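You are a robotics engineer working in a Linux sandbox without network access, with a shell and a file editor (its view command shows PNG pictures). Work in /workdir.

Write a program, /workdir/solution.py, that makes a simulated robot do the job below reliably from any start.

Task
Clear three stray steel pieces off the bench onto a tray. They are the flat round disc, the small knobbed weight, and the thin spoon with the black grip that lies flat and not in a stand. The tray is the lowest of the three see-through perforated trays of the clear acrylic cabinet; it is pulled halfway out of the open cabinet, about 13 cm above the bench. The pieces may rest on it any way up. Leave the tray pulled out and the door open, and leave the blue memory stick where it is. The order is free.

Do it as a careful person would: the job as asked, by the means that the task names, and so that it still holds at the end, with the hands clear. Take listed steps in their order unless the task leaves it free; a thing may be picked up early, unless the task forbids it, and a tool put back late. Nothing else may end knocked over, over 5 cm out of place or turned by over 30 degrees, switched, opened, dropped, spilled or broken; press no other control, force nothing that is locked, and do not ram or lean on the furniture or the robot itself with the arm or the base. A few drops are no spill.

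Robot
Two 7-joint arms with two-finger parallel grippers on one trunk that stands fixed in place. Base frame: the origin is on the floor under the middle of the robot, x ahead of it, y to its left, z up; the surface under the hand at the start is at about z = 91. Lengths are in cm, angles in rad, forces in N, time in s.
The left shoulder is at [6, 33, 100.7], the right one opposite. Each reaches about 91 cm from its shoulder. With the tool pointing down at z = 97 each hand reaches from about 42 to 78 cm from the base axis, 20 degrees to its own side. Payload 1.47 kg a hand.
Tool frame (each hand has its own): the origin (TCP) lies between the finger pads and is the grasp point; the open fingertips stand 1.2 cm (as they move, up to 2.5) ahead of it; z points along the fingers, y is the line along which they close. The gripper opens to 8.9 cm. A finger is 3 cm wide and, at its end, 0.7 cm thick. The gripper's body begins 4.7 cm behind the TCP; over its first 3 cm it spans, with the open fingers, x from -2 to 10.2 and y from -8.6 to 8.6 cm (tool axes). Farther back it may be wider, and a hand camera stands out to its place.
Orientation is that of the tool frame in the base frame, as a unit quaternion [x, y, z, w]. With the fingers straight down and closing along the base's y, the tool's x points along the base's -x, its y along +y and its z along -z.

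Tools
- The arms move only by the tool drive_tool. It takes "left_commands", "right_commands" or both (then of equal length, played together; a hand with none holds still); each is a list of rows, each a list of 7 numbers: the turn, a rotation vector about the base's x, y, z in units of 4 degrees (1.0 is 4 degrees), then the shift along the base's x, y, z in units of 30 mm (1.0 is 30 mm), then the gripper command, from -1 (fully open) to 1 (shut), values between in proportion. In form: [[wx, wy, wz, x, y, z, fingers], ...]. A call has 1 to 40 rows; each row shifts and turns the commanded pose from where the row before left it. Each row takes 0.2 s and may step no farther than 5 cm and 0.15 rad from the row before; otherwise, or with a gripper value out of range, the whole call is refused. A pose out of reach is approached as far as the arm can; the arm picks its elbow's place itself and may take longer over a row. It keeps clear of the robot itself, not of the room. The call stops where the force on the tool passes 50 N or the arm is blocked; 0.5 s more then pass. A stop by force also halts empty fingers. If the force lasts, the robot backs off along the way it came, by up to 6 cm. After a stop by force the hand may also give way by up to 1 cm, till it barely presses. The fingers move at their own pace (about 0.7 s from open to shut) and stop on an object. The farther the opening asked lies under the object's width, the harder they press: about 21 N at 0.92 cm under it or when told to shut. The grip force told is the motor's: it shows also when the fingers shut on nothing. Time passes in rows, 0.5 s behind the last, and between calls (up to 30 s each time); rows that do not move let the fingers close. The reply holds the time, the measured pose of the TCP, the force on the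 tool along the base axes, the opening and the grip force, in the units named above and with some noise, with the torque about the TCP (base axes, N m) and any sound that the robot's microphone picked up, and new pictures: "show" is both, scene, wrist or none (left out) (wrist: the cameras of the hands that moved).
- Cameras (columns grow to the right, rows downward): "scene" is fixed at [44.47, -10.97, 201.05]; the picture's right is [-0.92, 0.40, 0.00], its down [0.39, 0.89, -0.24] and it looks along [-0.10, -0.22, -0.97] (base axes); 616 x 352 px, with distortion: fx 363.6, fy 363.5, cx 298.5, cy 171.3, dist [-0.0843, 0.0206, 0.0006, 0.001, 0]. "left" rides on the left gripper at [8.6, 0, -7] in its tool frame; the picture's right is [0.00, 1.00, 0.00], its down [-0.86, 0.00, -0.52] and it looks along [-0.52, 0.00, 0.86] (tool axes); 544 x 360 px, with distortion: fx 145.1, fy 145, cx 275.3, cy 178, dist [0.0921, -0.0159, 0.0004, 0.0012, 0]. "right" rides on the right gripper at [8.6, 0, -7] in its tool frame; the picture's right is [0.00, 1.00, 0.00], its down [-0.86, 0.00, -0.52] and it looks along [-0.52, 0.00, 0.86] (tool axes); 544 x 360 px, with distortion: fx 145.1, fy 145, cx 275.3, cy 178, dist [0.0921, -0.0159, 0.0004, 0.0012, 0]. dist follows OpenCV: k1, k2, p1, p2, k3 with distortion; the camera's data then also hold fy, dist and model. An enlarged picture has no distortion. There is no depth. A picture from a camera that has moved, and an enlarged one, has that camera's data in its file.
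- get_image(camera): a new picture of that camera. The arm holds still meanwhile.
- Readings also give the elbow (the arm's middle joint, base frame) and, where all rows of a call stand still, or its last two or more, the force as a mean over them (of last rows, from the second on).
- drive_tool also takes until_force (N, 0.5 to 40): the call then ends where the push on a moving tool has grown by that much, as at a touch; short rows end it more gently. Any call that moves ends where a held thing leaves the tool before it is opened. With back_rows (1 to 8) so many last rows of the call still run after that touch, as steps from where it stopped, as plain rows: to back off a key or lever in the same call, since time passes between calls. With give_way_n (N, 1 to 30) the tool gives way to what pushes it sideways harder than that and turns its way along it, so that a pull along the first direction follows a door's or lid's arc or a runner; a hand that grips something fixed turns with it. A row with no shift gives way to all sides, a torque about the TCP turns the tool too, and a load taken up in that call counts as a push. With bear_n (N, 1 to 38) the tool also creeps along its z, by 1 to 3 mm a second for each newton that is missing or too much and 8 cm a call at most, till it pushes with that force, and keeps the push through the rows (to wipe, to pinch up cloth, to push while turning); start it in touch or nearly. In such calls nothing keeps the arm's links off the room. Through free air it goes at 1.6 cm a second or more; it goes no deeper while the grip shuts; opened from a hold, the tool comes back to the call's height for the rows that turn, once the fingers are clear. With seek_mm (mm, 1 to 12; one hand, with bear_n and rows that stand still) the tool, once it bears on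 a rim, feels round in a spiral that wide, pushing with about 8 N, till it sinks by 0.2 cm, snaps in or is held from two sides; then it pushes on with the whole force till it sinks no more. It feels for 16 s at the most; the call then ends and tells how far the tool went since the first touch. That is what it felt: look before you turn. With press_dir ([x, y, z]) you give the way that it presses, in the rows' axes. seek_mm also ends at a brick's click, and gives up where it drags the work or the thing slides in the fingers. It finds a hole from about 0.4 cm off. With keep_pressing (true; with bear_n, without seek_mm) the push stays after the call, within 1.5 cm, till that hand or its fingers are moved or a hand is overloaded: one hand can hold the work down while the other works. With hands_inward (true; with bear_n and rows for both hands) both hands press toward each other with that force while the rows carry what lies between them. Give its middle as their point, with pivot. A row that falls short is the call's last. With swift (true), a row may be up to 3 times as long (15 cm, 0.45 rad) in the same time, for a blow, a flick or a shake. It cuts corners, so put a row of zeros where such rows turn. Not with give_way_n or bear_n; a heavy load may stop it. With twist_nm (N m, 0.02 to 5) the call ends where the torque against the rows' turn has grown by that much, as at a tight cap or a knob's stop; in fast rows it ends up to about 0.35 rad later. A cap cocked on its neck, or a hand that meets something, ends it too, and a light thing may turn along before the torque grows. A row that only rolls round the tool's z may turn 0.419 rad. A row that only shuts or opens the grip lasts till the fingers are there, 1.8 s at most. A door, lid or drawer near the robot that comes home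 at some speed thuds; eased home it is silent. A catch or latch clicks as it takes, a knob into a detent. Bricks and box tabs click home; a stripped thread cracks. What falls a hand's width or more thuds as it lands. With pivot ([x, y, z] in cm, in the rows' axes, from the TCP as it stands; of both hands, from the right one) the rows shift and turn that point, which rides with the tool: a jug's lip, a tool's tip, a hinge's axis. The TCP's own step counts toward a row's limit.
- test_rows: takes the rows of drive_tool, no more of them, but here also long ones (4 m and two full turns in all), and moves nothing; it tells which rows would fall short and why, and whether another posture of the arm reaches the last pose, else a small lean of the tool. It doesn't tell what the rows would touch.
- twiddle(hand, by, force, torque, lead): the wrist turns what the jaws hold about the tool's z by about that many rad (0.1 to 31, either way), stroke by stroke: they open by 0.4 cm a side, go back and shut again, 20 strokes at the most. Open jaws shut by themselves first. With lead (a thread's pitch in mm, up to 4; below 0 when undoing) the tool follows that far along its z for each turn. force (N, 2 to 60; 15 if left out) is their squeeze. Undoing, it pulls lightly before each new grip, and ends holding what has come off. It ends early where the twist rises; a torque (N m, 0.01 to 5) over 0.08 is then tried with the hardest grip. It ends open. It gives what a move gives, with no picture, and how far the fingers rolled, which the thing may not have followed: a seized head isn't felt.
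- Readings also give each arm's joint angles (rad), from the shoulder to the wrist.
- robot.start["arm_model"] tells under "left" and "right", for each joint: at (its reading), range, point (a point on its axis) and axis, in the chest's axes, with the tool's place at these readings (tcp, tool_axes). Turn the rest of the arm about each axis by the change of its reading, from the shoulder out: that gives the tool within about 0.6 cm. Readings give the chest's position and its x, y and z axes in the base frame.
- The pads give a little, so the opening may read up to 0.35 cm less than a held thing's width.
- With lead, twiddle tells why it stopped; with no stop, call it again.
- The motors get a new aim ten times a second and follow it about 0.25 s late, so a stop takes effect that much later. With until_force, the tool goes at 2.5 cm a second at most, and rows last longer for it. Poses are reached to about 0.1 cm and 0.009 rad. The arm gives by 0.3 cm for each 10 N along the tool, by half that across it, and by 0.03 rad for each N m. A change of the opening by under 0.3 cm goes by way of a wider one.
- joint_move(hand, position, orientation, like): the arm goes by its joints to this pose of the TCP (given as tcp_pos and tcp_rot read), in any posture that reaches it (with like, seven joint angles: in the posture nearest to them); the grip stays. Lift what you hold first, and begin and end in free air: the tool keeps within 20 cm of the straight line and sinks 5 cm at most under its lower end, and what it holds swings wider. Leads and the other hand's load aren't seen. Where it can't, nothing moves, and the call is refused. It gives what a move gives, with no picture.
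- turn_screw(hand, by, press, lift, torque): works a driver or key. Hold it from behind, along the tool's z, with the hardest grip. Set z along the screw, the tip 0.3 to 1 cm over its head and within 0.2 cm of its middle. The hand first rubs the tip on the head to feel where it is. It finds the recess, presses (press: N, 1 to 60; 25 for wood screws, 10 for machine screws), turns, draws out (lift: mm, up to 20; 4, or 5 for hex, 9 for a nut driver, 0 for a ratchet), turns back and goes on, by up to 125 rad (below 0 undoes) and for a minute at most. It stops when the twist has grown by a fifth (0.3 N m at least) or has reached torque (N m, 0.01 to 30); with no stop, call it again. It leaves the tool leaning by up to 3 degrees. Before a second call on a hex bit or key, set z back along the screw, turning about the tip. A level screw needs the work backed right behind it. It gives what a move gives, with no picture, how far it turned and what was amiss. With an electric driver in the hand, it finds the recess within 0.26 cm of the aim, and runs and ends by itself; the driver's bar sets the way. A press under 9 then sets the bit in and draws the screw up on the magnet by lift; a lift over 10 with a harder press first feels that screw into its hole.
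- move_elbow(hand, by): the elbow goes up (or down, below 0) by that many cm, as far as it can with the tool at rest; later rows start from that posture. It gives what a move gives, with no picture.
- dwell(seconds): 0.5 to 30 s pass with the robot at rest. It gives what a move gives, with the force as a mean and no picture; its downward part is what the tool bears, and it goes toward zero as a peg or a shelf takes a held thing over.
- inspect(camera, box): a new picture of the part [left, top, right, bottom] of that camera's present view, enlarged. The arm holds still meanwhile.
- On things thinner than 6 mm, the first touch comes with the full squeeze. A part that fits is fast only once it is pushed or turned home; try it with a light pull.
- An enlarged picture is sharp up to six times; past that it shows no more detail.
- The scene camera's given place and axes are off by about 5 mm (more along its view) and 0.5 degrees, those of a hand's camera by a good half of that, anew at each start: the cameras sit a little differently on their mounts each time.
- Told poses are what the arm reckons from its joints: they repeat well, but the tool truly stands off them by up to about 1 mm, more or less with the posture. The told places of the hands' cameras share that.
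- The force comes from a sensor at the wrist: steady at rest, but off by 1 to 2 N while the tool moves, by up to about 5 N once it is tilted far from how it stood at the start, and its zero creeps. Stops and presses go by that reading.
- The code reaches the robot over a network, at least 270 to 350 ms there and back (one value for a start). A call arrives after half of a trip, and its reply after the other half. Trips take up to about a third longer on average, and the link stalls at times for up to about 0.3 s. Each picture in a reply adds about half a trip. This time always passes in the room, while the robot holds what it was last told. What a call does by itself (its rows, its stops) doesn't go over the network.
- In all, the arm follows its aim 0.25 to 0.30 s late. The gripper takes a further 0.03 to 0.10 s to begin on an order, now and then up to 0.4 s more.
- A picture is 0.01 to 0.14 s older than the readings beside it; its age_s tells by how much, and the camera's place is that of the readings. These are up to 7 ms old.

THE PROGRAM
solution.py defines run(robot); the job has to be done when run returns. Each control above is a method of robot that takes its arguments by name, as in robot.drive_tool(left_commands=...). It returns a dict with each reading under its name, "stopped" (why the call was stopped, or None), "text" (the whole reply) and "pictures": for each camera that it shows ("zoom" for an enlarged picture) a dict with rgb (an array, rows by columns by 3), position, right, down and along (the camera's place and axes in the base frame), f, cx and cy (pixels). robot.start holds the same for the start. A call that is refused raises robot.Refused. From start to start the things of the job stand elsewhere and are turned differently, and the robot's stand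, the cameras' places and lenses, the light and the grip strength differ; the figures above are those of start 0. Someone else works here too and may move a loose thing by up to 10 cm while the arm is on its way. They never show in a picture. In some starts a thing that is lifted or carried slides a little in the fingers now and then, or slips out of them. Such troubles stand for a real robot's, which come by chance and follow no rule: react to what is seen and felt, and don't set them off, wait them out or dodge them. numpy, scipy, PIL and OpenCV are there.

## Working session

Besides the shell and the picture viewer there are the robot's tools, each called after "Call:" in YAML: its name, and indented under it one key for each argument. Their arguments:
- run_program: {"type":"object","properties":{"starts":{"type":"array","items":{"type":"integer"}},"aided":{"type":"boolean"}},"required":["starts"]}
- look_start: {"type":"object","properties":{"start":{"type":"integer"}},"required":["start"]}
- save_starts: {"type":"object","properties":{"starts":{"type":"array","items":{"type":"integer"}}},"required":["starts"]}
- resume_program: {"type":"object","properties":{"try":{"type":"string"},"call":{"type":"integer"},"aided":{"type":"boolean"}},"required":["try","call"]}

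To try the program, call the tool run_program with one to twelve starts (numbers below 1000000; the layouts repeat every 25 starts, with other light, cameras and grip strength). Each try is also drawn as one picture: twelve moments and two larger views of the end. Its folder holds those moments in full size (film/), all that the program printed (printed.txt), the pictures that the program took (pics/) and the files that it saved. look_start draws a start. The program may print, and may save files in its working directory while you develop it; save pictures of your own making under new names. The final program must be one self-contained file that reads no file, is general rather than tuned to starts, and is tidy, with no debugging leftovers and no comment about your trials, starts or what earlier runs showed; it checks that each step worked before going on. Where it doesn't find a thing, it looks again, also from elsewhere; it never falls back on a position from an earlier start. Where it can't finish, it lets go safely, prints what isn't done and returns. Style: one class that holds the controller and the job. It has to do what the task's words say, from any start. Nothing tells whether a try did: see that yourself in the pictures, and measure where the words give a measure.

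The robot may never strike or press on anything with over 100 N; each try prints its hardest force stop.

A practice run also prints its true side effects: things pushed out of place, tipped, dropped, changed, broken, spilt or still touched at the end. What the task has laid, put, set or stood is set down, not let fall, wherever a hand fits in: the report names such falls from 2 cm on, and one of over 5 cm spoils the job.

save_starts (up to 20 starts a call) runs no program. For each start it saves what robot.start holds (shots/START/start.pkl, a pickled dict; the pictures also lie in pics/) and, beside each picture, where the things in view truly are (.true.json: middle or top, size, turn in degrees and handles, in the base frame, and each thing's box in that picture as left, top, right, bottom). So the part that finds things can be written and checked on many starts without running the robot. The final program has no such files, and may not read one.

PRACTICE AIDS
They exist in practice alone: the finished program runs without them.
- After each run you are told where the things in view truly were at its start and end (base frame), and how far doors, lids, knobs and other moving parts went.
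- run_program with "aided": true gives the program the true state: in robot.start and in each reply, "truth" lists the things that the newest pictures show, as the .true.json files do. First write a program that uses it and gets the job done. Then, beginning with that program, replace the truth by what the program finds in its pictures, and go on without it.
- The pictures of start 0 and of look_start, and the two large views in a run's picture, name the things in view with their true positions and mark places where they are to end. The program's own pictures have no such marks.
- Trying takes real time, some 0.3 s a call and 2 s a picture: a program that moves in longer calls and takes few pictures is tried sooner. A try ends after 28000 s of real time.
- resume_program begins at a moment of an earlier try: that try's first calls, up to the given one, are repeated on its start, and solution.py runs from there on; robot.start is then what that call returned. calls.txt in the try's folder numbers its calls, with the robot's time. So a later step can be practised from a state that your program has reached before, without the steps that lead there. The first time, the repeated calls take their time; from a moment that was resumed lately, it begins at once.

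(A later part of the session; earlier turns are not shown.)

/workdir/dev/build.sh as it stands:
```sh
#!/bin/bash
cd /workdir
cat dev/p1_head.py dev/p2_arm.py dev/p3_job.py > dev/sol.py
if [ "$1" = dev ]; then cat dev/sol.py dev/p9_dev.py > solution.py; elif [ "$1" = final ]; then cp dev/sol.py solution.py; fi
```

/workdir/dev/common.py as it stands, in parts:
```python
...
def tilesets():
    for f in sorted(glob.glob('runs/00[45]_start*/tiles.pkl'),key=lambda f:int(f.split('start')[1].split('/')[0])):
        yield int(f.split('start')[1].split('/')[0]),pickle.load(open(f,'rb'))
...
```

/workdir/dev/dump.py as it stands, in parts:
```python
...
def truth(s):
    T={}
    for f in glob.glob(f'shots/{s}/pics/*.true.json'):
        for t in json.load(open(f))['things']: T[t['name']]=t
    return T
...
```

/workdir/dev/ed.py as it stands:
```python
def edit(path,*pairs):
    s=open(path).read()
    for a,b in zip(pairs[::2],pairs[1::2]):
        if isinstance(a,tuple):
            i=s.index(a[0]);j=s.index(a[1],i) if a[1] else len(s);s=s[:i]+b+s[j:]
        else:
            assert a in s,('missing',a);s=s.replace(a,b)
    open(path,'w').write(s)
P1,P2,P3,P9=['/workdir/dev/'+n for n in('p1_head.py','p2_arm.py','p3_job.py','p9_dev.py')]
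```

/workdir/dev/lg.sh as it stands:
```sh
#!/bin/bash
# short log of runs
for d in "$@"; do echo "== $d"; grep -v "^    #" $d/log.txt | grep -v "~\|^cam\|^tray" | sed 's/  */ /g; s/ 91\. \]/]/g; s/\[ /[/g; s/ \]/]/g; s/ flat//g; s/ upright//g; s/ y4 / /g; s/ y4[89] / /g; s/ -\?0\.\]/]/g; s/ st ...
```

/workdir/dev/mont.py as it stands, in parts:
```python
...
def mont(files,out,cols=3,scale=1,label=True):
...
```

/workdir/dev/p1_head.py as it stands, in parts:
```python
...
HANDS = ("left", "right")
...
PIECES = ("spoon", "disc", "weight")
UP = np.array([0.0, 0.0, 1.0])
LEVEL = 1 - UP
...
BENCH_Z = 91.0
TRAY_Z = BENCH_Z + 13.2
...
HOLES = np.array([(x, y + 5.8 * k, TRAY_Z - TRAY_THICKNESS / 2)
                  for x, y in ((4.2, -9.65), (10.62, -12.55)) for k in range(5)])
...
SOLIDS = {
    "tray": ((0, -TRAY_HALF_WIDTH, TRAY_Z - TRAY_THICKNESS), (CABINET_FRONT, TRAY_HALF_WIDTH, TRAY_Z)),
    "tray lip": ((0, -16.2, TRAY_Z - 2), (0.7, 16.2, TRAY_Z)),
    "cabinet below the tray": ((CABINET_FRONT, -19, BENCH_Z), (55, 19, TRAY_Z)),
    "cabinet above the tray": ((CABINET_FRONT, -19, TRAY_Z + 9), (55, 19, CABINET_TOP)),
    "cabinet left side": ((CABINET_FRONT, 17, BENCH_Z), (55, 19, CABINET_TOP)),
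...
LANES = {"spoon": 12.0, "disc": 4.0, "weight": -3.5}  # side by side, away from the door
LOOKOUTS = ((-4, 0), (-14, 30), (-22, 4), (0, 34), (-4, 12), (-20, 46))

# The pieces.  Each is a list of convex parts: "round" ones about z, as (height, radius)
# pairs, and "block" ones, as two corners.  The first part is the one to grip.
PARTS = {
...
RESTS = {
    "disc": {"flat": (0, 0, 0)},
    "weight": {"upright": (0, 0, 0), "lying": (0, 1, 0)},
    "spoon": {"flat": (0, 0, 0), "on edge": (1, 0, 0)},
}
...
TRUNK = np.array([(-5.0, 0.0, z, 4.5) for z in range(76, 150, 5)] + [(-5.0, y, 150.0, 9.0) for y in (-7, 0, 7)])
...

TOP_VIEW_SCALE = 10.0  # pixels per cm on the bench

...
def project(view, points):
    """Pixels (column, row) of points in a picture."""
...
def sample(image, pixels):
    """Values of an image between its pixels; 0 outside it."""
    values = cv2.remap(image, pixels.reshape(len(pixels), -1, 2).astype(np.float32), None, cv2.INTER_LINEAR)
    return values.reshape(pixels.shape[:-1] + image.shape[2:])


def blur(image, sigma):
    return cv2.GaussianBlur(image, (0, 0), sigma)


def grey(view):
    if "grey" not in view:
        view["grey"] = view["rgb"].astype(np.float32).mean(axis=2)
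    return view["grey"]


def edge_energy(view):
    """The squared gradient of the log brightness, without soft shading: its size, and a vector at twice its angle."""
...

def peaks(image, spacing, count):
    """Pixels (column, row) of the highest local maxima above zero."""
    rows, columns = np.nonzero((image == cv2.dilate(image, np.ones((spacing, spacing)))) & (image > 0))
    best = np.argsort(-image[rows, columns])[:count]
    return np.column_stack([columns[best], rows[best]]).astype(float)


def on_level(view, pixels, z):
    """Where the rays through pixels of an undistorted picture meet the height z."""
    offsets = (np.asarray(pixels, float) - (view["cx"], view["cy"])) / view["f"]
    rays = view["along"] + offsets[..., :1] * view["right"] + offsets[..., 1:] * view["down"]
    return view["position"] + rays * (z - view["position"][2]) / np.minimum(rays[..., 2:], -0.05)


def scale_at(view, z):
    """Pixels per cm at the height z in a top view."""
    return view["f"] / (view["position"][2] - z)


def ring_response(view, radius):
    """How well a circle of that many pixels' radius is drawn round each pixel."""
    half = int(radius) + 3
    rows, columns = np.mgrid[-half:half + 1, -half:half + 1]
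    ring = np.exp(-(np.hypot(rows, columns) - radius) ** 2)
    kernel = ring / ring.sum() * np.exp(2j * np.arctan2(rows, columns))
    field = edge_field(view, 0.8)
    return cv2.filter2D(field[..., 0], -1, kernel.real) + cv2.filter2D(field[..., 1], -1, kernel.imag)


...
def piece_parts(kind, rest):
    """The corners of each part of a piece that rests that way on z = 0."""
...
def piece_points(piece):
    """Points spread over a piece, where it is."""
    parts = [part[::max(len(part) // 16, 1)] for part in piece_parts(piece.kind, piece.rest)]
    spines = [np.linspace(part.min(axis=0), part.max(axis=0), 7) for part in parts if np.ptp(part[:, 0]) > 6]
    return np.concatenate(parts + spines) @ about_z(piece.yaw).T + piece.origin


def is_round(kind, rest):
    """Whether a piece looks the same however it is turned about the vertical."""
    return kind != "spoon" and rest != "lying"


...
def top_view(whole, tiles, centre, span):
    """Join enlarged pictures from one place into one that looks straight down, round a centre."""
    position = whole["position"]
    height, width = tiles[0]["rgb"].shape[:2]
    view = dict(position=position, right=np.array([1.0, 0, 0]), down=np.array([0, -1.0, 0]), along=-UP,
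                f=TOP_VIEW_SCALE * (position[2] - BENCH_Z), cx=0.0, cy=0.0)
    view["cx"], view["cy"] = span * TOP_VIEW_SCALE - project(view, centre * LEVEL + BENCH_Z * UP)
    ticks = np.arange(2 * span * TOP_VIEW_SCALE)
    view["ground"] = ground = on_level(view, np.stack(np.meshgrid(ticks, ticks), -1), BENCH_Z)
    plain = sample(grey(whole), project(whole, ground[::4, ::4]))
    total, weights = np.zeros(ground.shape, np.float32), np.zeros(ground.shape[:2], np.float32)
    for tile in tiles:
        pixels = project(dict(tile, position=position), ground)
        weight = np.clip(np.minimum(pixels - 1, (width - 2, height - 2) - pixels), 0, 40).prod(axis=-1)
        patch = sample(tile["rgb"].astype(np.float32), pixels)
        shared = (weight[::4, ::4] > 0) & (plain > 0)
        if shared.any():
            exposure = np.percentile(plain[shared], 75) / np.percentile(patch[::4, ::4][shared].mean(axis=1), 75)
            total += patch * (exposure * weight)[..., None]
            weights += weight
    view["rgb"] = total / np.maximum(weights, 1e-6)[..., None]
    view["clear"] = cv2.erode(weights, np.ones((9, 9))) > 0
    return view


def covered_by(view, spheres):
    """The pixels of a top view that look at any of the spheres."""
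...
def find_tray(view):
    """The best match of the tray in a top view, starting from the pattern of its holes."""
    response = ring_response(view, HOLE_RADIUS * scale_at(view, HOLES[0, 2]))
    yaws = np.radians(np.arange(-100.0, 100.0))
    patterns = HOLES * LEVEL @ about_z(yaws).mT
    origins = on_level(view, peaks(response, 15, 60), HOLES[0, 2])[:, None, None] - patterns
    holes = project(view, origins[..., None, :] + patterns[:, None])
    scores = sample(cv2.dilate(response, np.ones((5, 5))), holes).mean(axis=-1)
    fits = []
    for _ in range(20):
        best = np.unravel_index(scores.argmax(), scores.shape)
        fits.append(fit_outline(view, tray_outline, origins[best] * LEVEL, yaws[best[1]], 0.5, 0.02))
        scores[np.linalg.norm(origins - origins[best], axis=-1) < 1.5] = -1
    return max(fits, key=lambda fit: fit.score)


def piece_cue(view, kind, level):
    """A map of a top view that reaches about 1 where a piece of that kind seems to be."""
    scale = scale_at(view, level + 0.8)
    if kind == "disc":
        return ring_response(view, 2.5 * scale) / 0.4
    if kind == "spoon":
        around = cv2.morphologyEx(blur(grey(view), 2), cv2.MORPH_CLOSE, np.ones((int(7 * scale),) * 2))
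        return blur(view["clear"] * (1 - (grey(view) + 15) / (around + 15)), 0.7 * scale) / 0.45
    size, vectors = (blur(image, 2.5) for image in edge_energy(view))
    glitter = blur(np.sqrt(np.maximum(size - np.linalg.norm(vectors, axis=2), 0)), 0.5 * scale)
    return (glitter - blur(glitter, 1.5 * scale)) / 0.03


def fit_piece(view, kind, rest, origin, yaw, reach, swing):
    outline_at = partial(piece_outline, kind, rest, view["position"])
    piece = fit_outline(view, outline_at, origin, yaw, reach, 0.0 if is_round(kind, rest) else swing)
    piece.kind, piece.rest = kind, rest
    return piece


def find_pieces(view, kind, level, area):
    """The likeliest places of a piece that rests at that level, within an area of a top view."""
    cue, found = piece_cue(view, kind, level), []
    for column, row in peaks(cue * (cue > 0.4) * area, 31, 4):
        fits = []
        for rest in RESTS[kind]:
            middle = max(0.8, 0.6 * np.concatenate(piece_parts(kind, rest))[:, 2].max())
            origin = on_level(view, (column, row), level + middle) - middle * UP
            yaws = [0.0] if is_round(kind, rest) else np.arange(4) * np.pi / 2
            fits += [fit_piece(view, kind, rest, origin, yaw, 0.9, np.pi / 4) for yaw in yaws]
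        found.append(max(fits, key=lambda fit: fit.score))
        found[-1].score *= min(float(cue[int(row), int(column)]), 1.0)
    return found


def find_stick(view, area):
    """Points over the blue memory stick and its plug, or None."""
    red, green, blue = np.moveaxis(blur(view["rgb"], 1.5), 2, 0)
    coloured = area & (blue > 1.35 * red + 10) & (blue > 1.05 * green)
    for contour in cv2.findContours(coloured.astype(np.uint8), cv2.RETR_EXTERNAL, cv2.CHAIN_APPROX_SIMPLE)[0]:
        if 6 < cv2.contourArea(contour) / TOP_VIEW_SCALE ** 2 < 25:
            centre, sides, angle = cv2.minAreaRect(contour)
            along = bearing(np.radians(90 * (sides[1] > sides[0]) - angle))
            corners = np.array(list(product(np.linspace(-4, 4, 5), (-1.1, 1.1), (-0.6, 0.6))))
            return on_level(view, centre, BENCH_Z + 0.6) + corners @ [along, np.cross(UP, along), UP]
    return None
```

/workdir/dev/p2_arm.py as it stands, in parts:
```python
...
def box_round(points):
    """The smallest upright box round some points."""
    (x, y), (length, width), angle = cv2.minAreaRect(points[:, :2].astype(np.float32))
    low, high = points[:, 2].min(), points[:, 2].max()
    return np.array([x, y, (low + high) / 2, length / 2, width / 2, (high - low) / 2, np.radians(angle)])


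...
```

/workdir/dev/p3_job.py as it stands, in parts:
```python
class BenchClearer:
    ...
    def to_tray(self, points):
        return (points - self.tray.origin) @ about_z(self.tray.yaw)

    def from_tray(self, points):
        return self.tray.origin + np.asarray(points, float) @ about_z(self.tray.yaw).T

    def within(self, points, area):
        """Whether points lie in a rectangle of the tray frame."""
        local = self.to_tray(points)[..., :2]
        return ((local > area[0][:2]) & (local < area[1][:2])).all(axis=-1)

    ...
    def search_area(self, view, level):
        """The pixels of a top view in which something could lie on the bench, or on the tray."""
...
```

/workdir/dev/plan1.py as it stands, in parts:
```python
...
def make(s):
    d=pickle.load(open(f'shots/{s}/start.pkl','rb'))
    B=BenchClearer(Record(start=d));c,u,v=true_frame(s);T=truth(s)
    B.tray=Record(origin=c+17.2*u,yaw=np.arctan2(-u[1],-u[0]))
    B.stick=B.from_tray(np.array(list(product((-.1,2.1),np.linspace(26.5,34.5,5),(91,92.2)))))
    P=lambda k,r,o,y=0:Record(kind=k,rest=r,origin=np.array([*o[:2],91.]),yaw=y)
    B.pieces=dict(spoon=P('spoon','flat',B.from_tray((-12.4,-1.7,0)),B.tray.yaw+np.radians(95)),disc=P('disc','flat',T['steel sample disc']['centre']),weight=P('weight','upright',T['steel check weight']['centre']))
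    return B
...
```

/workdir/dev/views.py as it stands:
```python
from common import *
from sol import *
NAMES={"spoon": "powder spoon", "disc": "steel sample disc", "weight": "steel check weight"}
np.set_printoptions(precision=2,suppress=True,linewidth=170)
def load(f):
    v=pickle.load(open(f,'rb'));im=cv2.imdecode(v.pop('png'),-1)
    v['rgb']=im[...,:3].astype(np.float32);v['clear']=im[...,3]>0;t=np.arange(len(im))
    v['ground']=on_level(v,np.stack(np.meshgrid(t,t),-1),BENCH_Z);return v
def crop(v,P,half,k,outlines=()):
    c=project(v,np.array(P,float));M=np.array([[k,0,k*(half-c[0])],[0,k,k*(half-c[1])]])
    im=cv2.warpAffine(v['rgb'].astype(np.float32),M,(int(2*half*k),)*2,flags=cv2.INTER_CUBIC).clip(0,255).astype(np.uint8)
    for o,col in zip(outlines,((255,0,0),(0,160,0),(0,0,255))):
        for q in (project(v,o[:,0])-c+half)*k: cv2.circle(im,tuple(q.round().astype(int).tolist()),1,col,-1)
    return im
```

View /tmp/a.png

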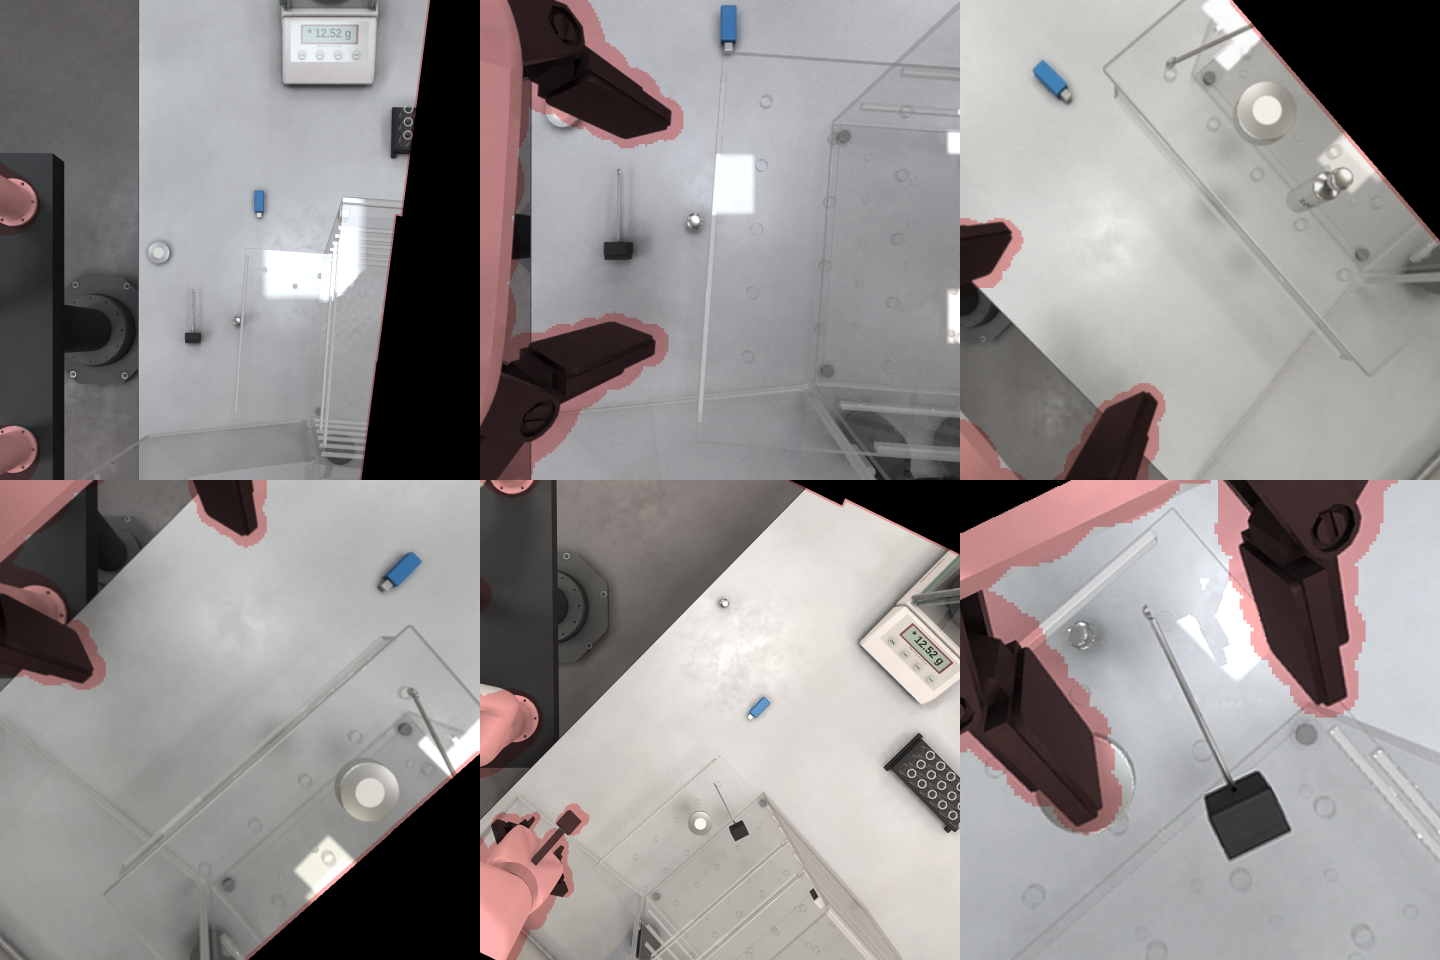

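```bash
cd /workdir/dev
python3 - <<'E'
from ed import *
edit(P1,'TOP_VIEW_SCALE = 10.0  # pixels per cm on the bench','TOP_VIEW_SCALE = 10  # pixels per cm',
('LOOKOUTS =','\n# The pieces.'),'''# What a hand camera is aimed at to see the tray, and then the bench, and the tilt that is best for it.
LOOKOUTS = (((8, 1, TRAY_Z), 0.35), ((-8, 32, BENCH_Z + 10), 0.35), ((0, 4, BENCH_Z + 3), 1.0),
            ((-16, -2, BENCH_Z + 10), 0.35), ((12, 36, BENCH_Z + 8), 0.6), ((-16, 52, BENCH_Z + 10), 0.35))
''',
('def scale_at','def ring_response'),'',
'''    """Join enlarged pictures from one place into one that looks straight down, round a centre."""''','''    """Join enlarged pictures from one place into one that looks straight down on the level round a centre."""''',
'''f=TOP_VIEW_SCALE * (position[2] - BENCH_Z), cx=0.0, cy=0.0)''','''f=TOP_VIEW_SCALE * (position[2] - centre[2]), cx=0.0, cy=0.0, level=centre[2])''',
'project(view, centre * LEVEL + BENCH_Z * UP)','project(view, centre)','np.meshgrid(ticks, ticks), -1), BENCH_Z)','np.meshgrid(ticks, ticks), -1), centre[2])',
'HOLE_RADIUS * scale_at(view, HOLES[0, 2])','HOLE_RADIUS * TOP_VIEW_SCALE',
('def piece_cue','def fit_piece'),'''def piece_cue(view, kind):
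    """A map of a top view that reaches about 1 at what is round, dark or glittering like that piece."""
    if kind == "disc":
        height = view["position"][2] - view["level"]
        return ring_response(view, 2.45 * TOP_VIEW_SCALE * height / (height - 0.7)) / 0.4
    if kind == "spoon":
        around = cv2.morphologyEx(blur(grey(view), 2), cv2.MORPH_CLOSE, np.ones((7 * TOP_VIEW_SCALE,) * 2))
        return blur(view["clear"] * (1 - (grey(view) + 15) / (around + 15)), 0.7 * TOP_VIEW_SCALE) / 0.45
    size, vectors = (blur(image, 2.5) for image in edge_energy(view))
    glitter = blur(np.sqrt(np.maximum(size - np.linalg.norm(vectors, axis=2), 0)), 0.5 * TOP_VIEW_SCALE)
    return (glitter - blur(glitter, 1.5 * TOP_VIEW_SCALE)) / 0.03


''',
('def find_pieces','def find_stick'),'''def find_pieces(view, kind, area):
    """The likeliest places of a piece within an area of a top view."""
    cue, found = piece_cue(view, kind), []
    for column, row in peaks(cue, area & (cue > 0.5), 25, 5):
        fits = []
        for rest in RESTS[kind]:
            middle = max(0.7, 0.65 * np.concatenate(piece_parts(kind, rest))[:, 2].max())
            origin = on_level(view, (column, row), view["level"] + middle) - middle * UP
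            yaws = [0.0] if is_round(kind, rest) else np.arange(4) * np.pi / 2
            fits += [fit_piece(view, kind, rest, origin, yaw, 1.2, np.pi / 4) for yaw in yaws]
        found.append(max(fits, key=lambda fit: fit.score))
        found[-1].cue, found[-1].fits = float(cue[row, column]), fits
    return found


''',
('def peaks(','def on_level'),'''def peaks(image, area, spacing, count):
    """Pixels (column, row) of the highest local maxima within an area."""
    rows, columns = np.nonzero(area & (image == cv2.dilate(image, np.ones((spacing, spacing)))))
    best = np.argsort(-image[rows, columns])[:count]
    return np.column_stack([columns[best], rows[best]])


''','peaks(response, 15, 60)','peaks(response, view["clear"], 15, 60)')
E
cd ..; dev/build.sh; cat > dev/ev.py <<'E'
"""offline detector evaluation -> /tmp/ev*.pkl"""
from views import *
from plan1 import make
def relevel(v,centre,span):
    w=top_view(v,[v],centre,span);w['clear']&=sample(np.float32(v['clear']),project(v,w['ground']))>.9;return w
def cases():
    for s,d in tilesets():
        B=make(s);sc=dict(d['start']['pictures']['scene']);v=top_view(sc,d['tiles'],B.from_tray((-3,22,91)),56)
        v['clear']&=~covered_by(v,np.vstack([TRUNK,*map(B.body,HANDS),*(a.column for a in B.arms.values())])+(0,0,0,.4))
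        yield 'T%d'%s,B,v,truth(s)
    for f in sorted(glob.glob('runs/01[01]*/view*.pkl')):
        v=load(f)
        if v['tray'] is None: continue
        s=int(f.split('start')[1].split('/')[0]);B=make(s);name='%s_%d_%s%s%d'%(f[5:8],s,f[-6:-4],v['camera'][0],v['cuts'])
        v['level']=91.;yield name,B,v,v['truth']
        if v['position'][2]>112: yield name+'T',B,relevel(v,B.from_tray((8,0,TRAY_Z)),24),v['truth']
out=[]
for i,(name,B,v,T) in enumerate(cases()):
    if i%2!=int(sys.argv[1]) or not v['clear'].any(): continue
    area=v['clear']&B.within(v['ground'],SOLIDS['tray']) if v['level']>100 else B.search_area(v,BENCH_Z)
    for k in PIECES:
        c=np.array(T[NAMES[k]]['centre']);px=project(v,c[None]);seen=abs(c[2]-v['level'])<4 and sample(np.float32(area),px)[0]>.5
        for p in find_pieces(v,k,area) or [None]:
            r=dict(name=name,kind=k,seen=seen,true=False,p=p)
            if p:
                m=box_round(piece_points(p))[:3];r['true']=np.linalg.norm(m-c)<2.5;r['at']=B.to_tray(m)
                r['twin']=np.linalg.norm(project(v,m)-px)<25
                r['other']=min(np.linalg.norm(project(v,m)-project(v,np.array(q)))-d for q,d in [(T[NAMES[j]]['centre'],65 if j=='spoon' else 35) for j in PIECES if j!=k]+[(B.stick.mean(0),50)])<0
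                r['im']=crop(v,m,45,1)
            out.append(r)
pickle.dump(out,open('/tmp/ev%s.pkl'%sys.argv[1],'wb'))
E
cat > dev/ev2.py <<'E'
from views import *
R=pickle.load(open('/tmp/ev0.pkl','rb'))+pickle.load(open('/tmp/ev1.pkl','rb'));ims=[]
for k in PIECES:
    K=[r for r in R if r['kind']==k];T=[r for r in K if r['true']];Fa=[r for r in K if r['p'] and not(r['true'] or r['twin'] or r['other'])]
    print(k,'missed',{r['name'] for r in K if r['seen']}-{r['name'] for r in T})
    for n,L in(('true',T),('false',Fa),('twin',[r for r in K if r['p'] and r['twin'] and not r['true']])):
        if L: print(' ',n,len(L),'score',np.percentile([r['p'].score for r in L],[0,5,25,50,75,95,100]),'cue',np.percentile([r['p'].cue for r in L],[0,5,25,50,75,95,100]),'odd rest',sum(r['p'].rest in('lying','on edge') for r in L))
    if k=='weight':
      key=lambda r:r['p'].score*min(1.5,r['p'].cue)
      for r in sorted(T,key=key)[:20]+sorted(Fa,key=key)[::-1][:30]:
        im=cv2.resize(r['im'],(140,140));cv2.putText(im,'%s %.2f c%.1f'%(r['p'].rest[0],r['p'].score,r['p'].cue),(2,12),0,.45,(255,0,0));cv2.putText(im,r['name'],(2,136),0,.4,(0,0,255));ims.append(im)
mont(ims,'/tmp/a.png',10)
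E
export OMP_NUM_THREADS=1 OPENBLAS_NUM_THREADS=1; time (python3 dev/ev.py 0 & python3 dev/ev.py 1; wait); python3 dev/ev2.py
```

```text
spoon missed {'011_17_11l2T', '011_21_12s3T', '011_15_12r2T', '011_21_14s3T', '011_15_10r2T', '011_15_14r2T'}
  true 83 score [0.15 0.67 0.79 0.84 0.87 0.96 0.99] cue [0.5  1.32 1.41 1.44 1.49 1.54 1.57] odd rest 0
  false 261 score [0.07 0.16 0.26 0.35 0.42 0.51 0.64] cue [0.5  0.51 0.59 0.73 0.95 1.58 1.78] odd rest 168
  twin 8 score [0.71 0.71 0.71 0.8  0.81 0.86 0.86] cue [1.33 1.33 1.39 1.42 1.58 1.58 1.58] odd rest 0
disc missed set()
  true 87 score [0.39 0.67 0.8  0.87 0.93 0.98 1.  ] cue [0.96 1.67 2.08 2.23 2.37 2.48 2.55] odd rest 0
  false 444 score [0.1  0.2  0.25 0.27 0.3  0.35 0.46] cue [0.5  0.54 0.62 0.68 0.73 0.89 1.18] odd rest 0
  twin 39 score [0.24 0.27 0.33 0.42 0.64 0.68 0.68] cue [0.61 0.67 0.82 0.98 1.48 1.58 2.04] odd rest 0
weight missed {'011_1_12l2', '011_21_12s3', '010_6_02r2'}
  true 90 score [0.25 0.36 0.45 0.51 0.58 0.66 0.71] cue [0.65 1.09 1.42 1.63 1.76 2.06 2.5 ] odd rest 14
  false 233 score [0.11 0.16 0.26 0.31 0.38 0.5  0.72] cue [0.5  0.53 0.74 1.09 1.42 1.9  2.55] odd rest 230
  twin 29 score [0.26 0.26 0.34 0.41 0.46 0.49 0.49] cue [0.63 0.96 1.08 1.22 1.53 1.8  1.91] odd rest 16
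real	6m54.134s
user	13m7.444s
sys	0m15.503s
```

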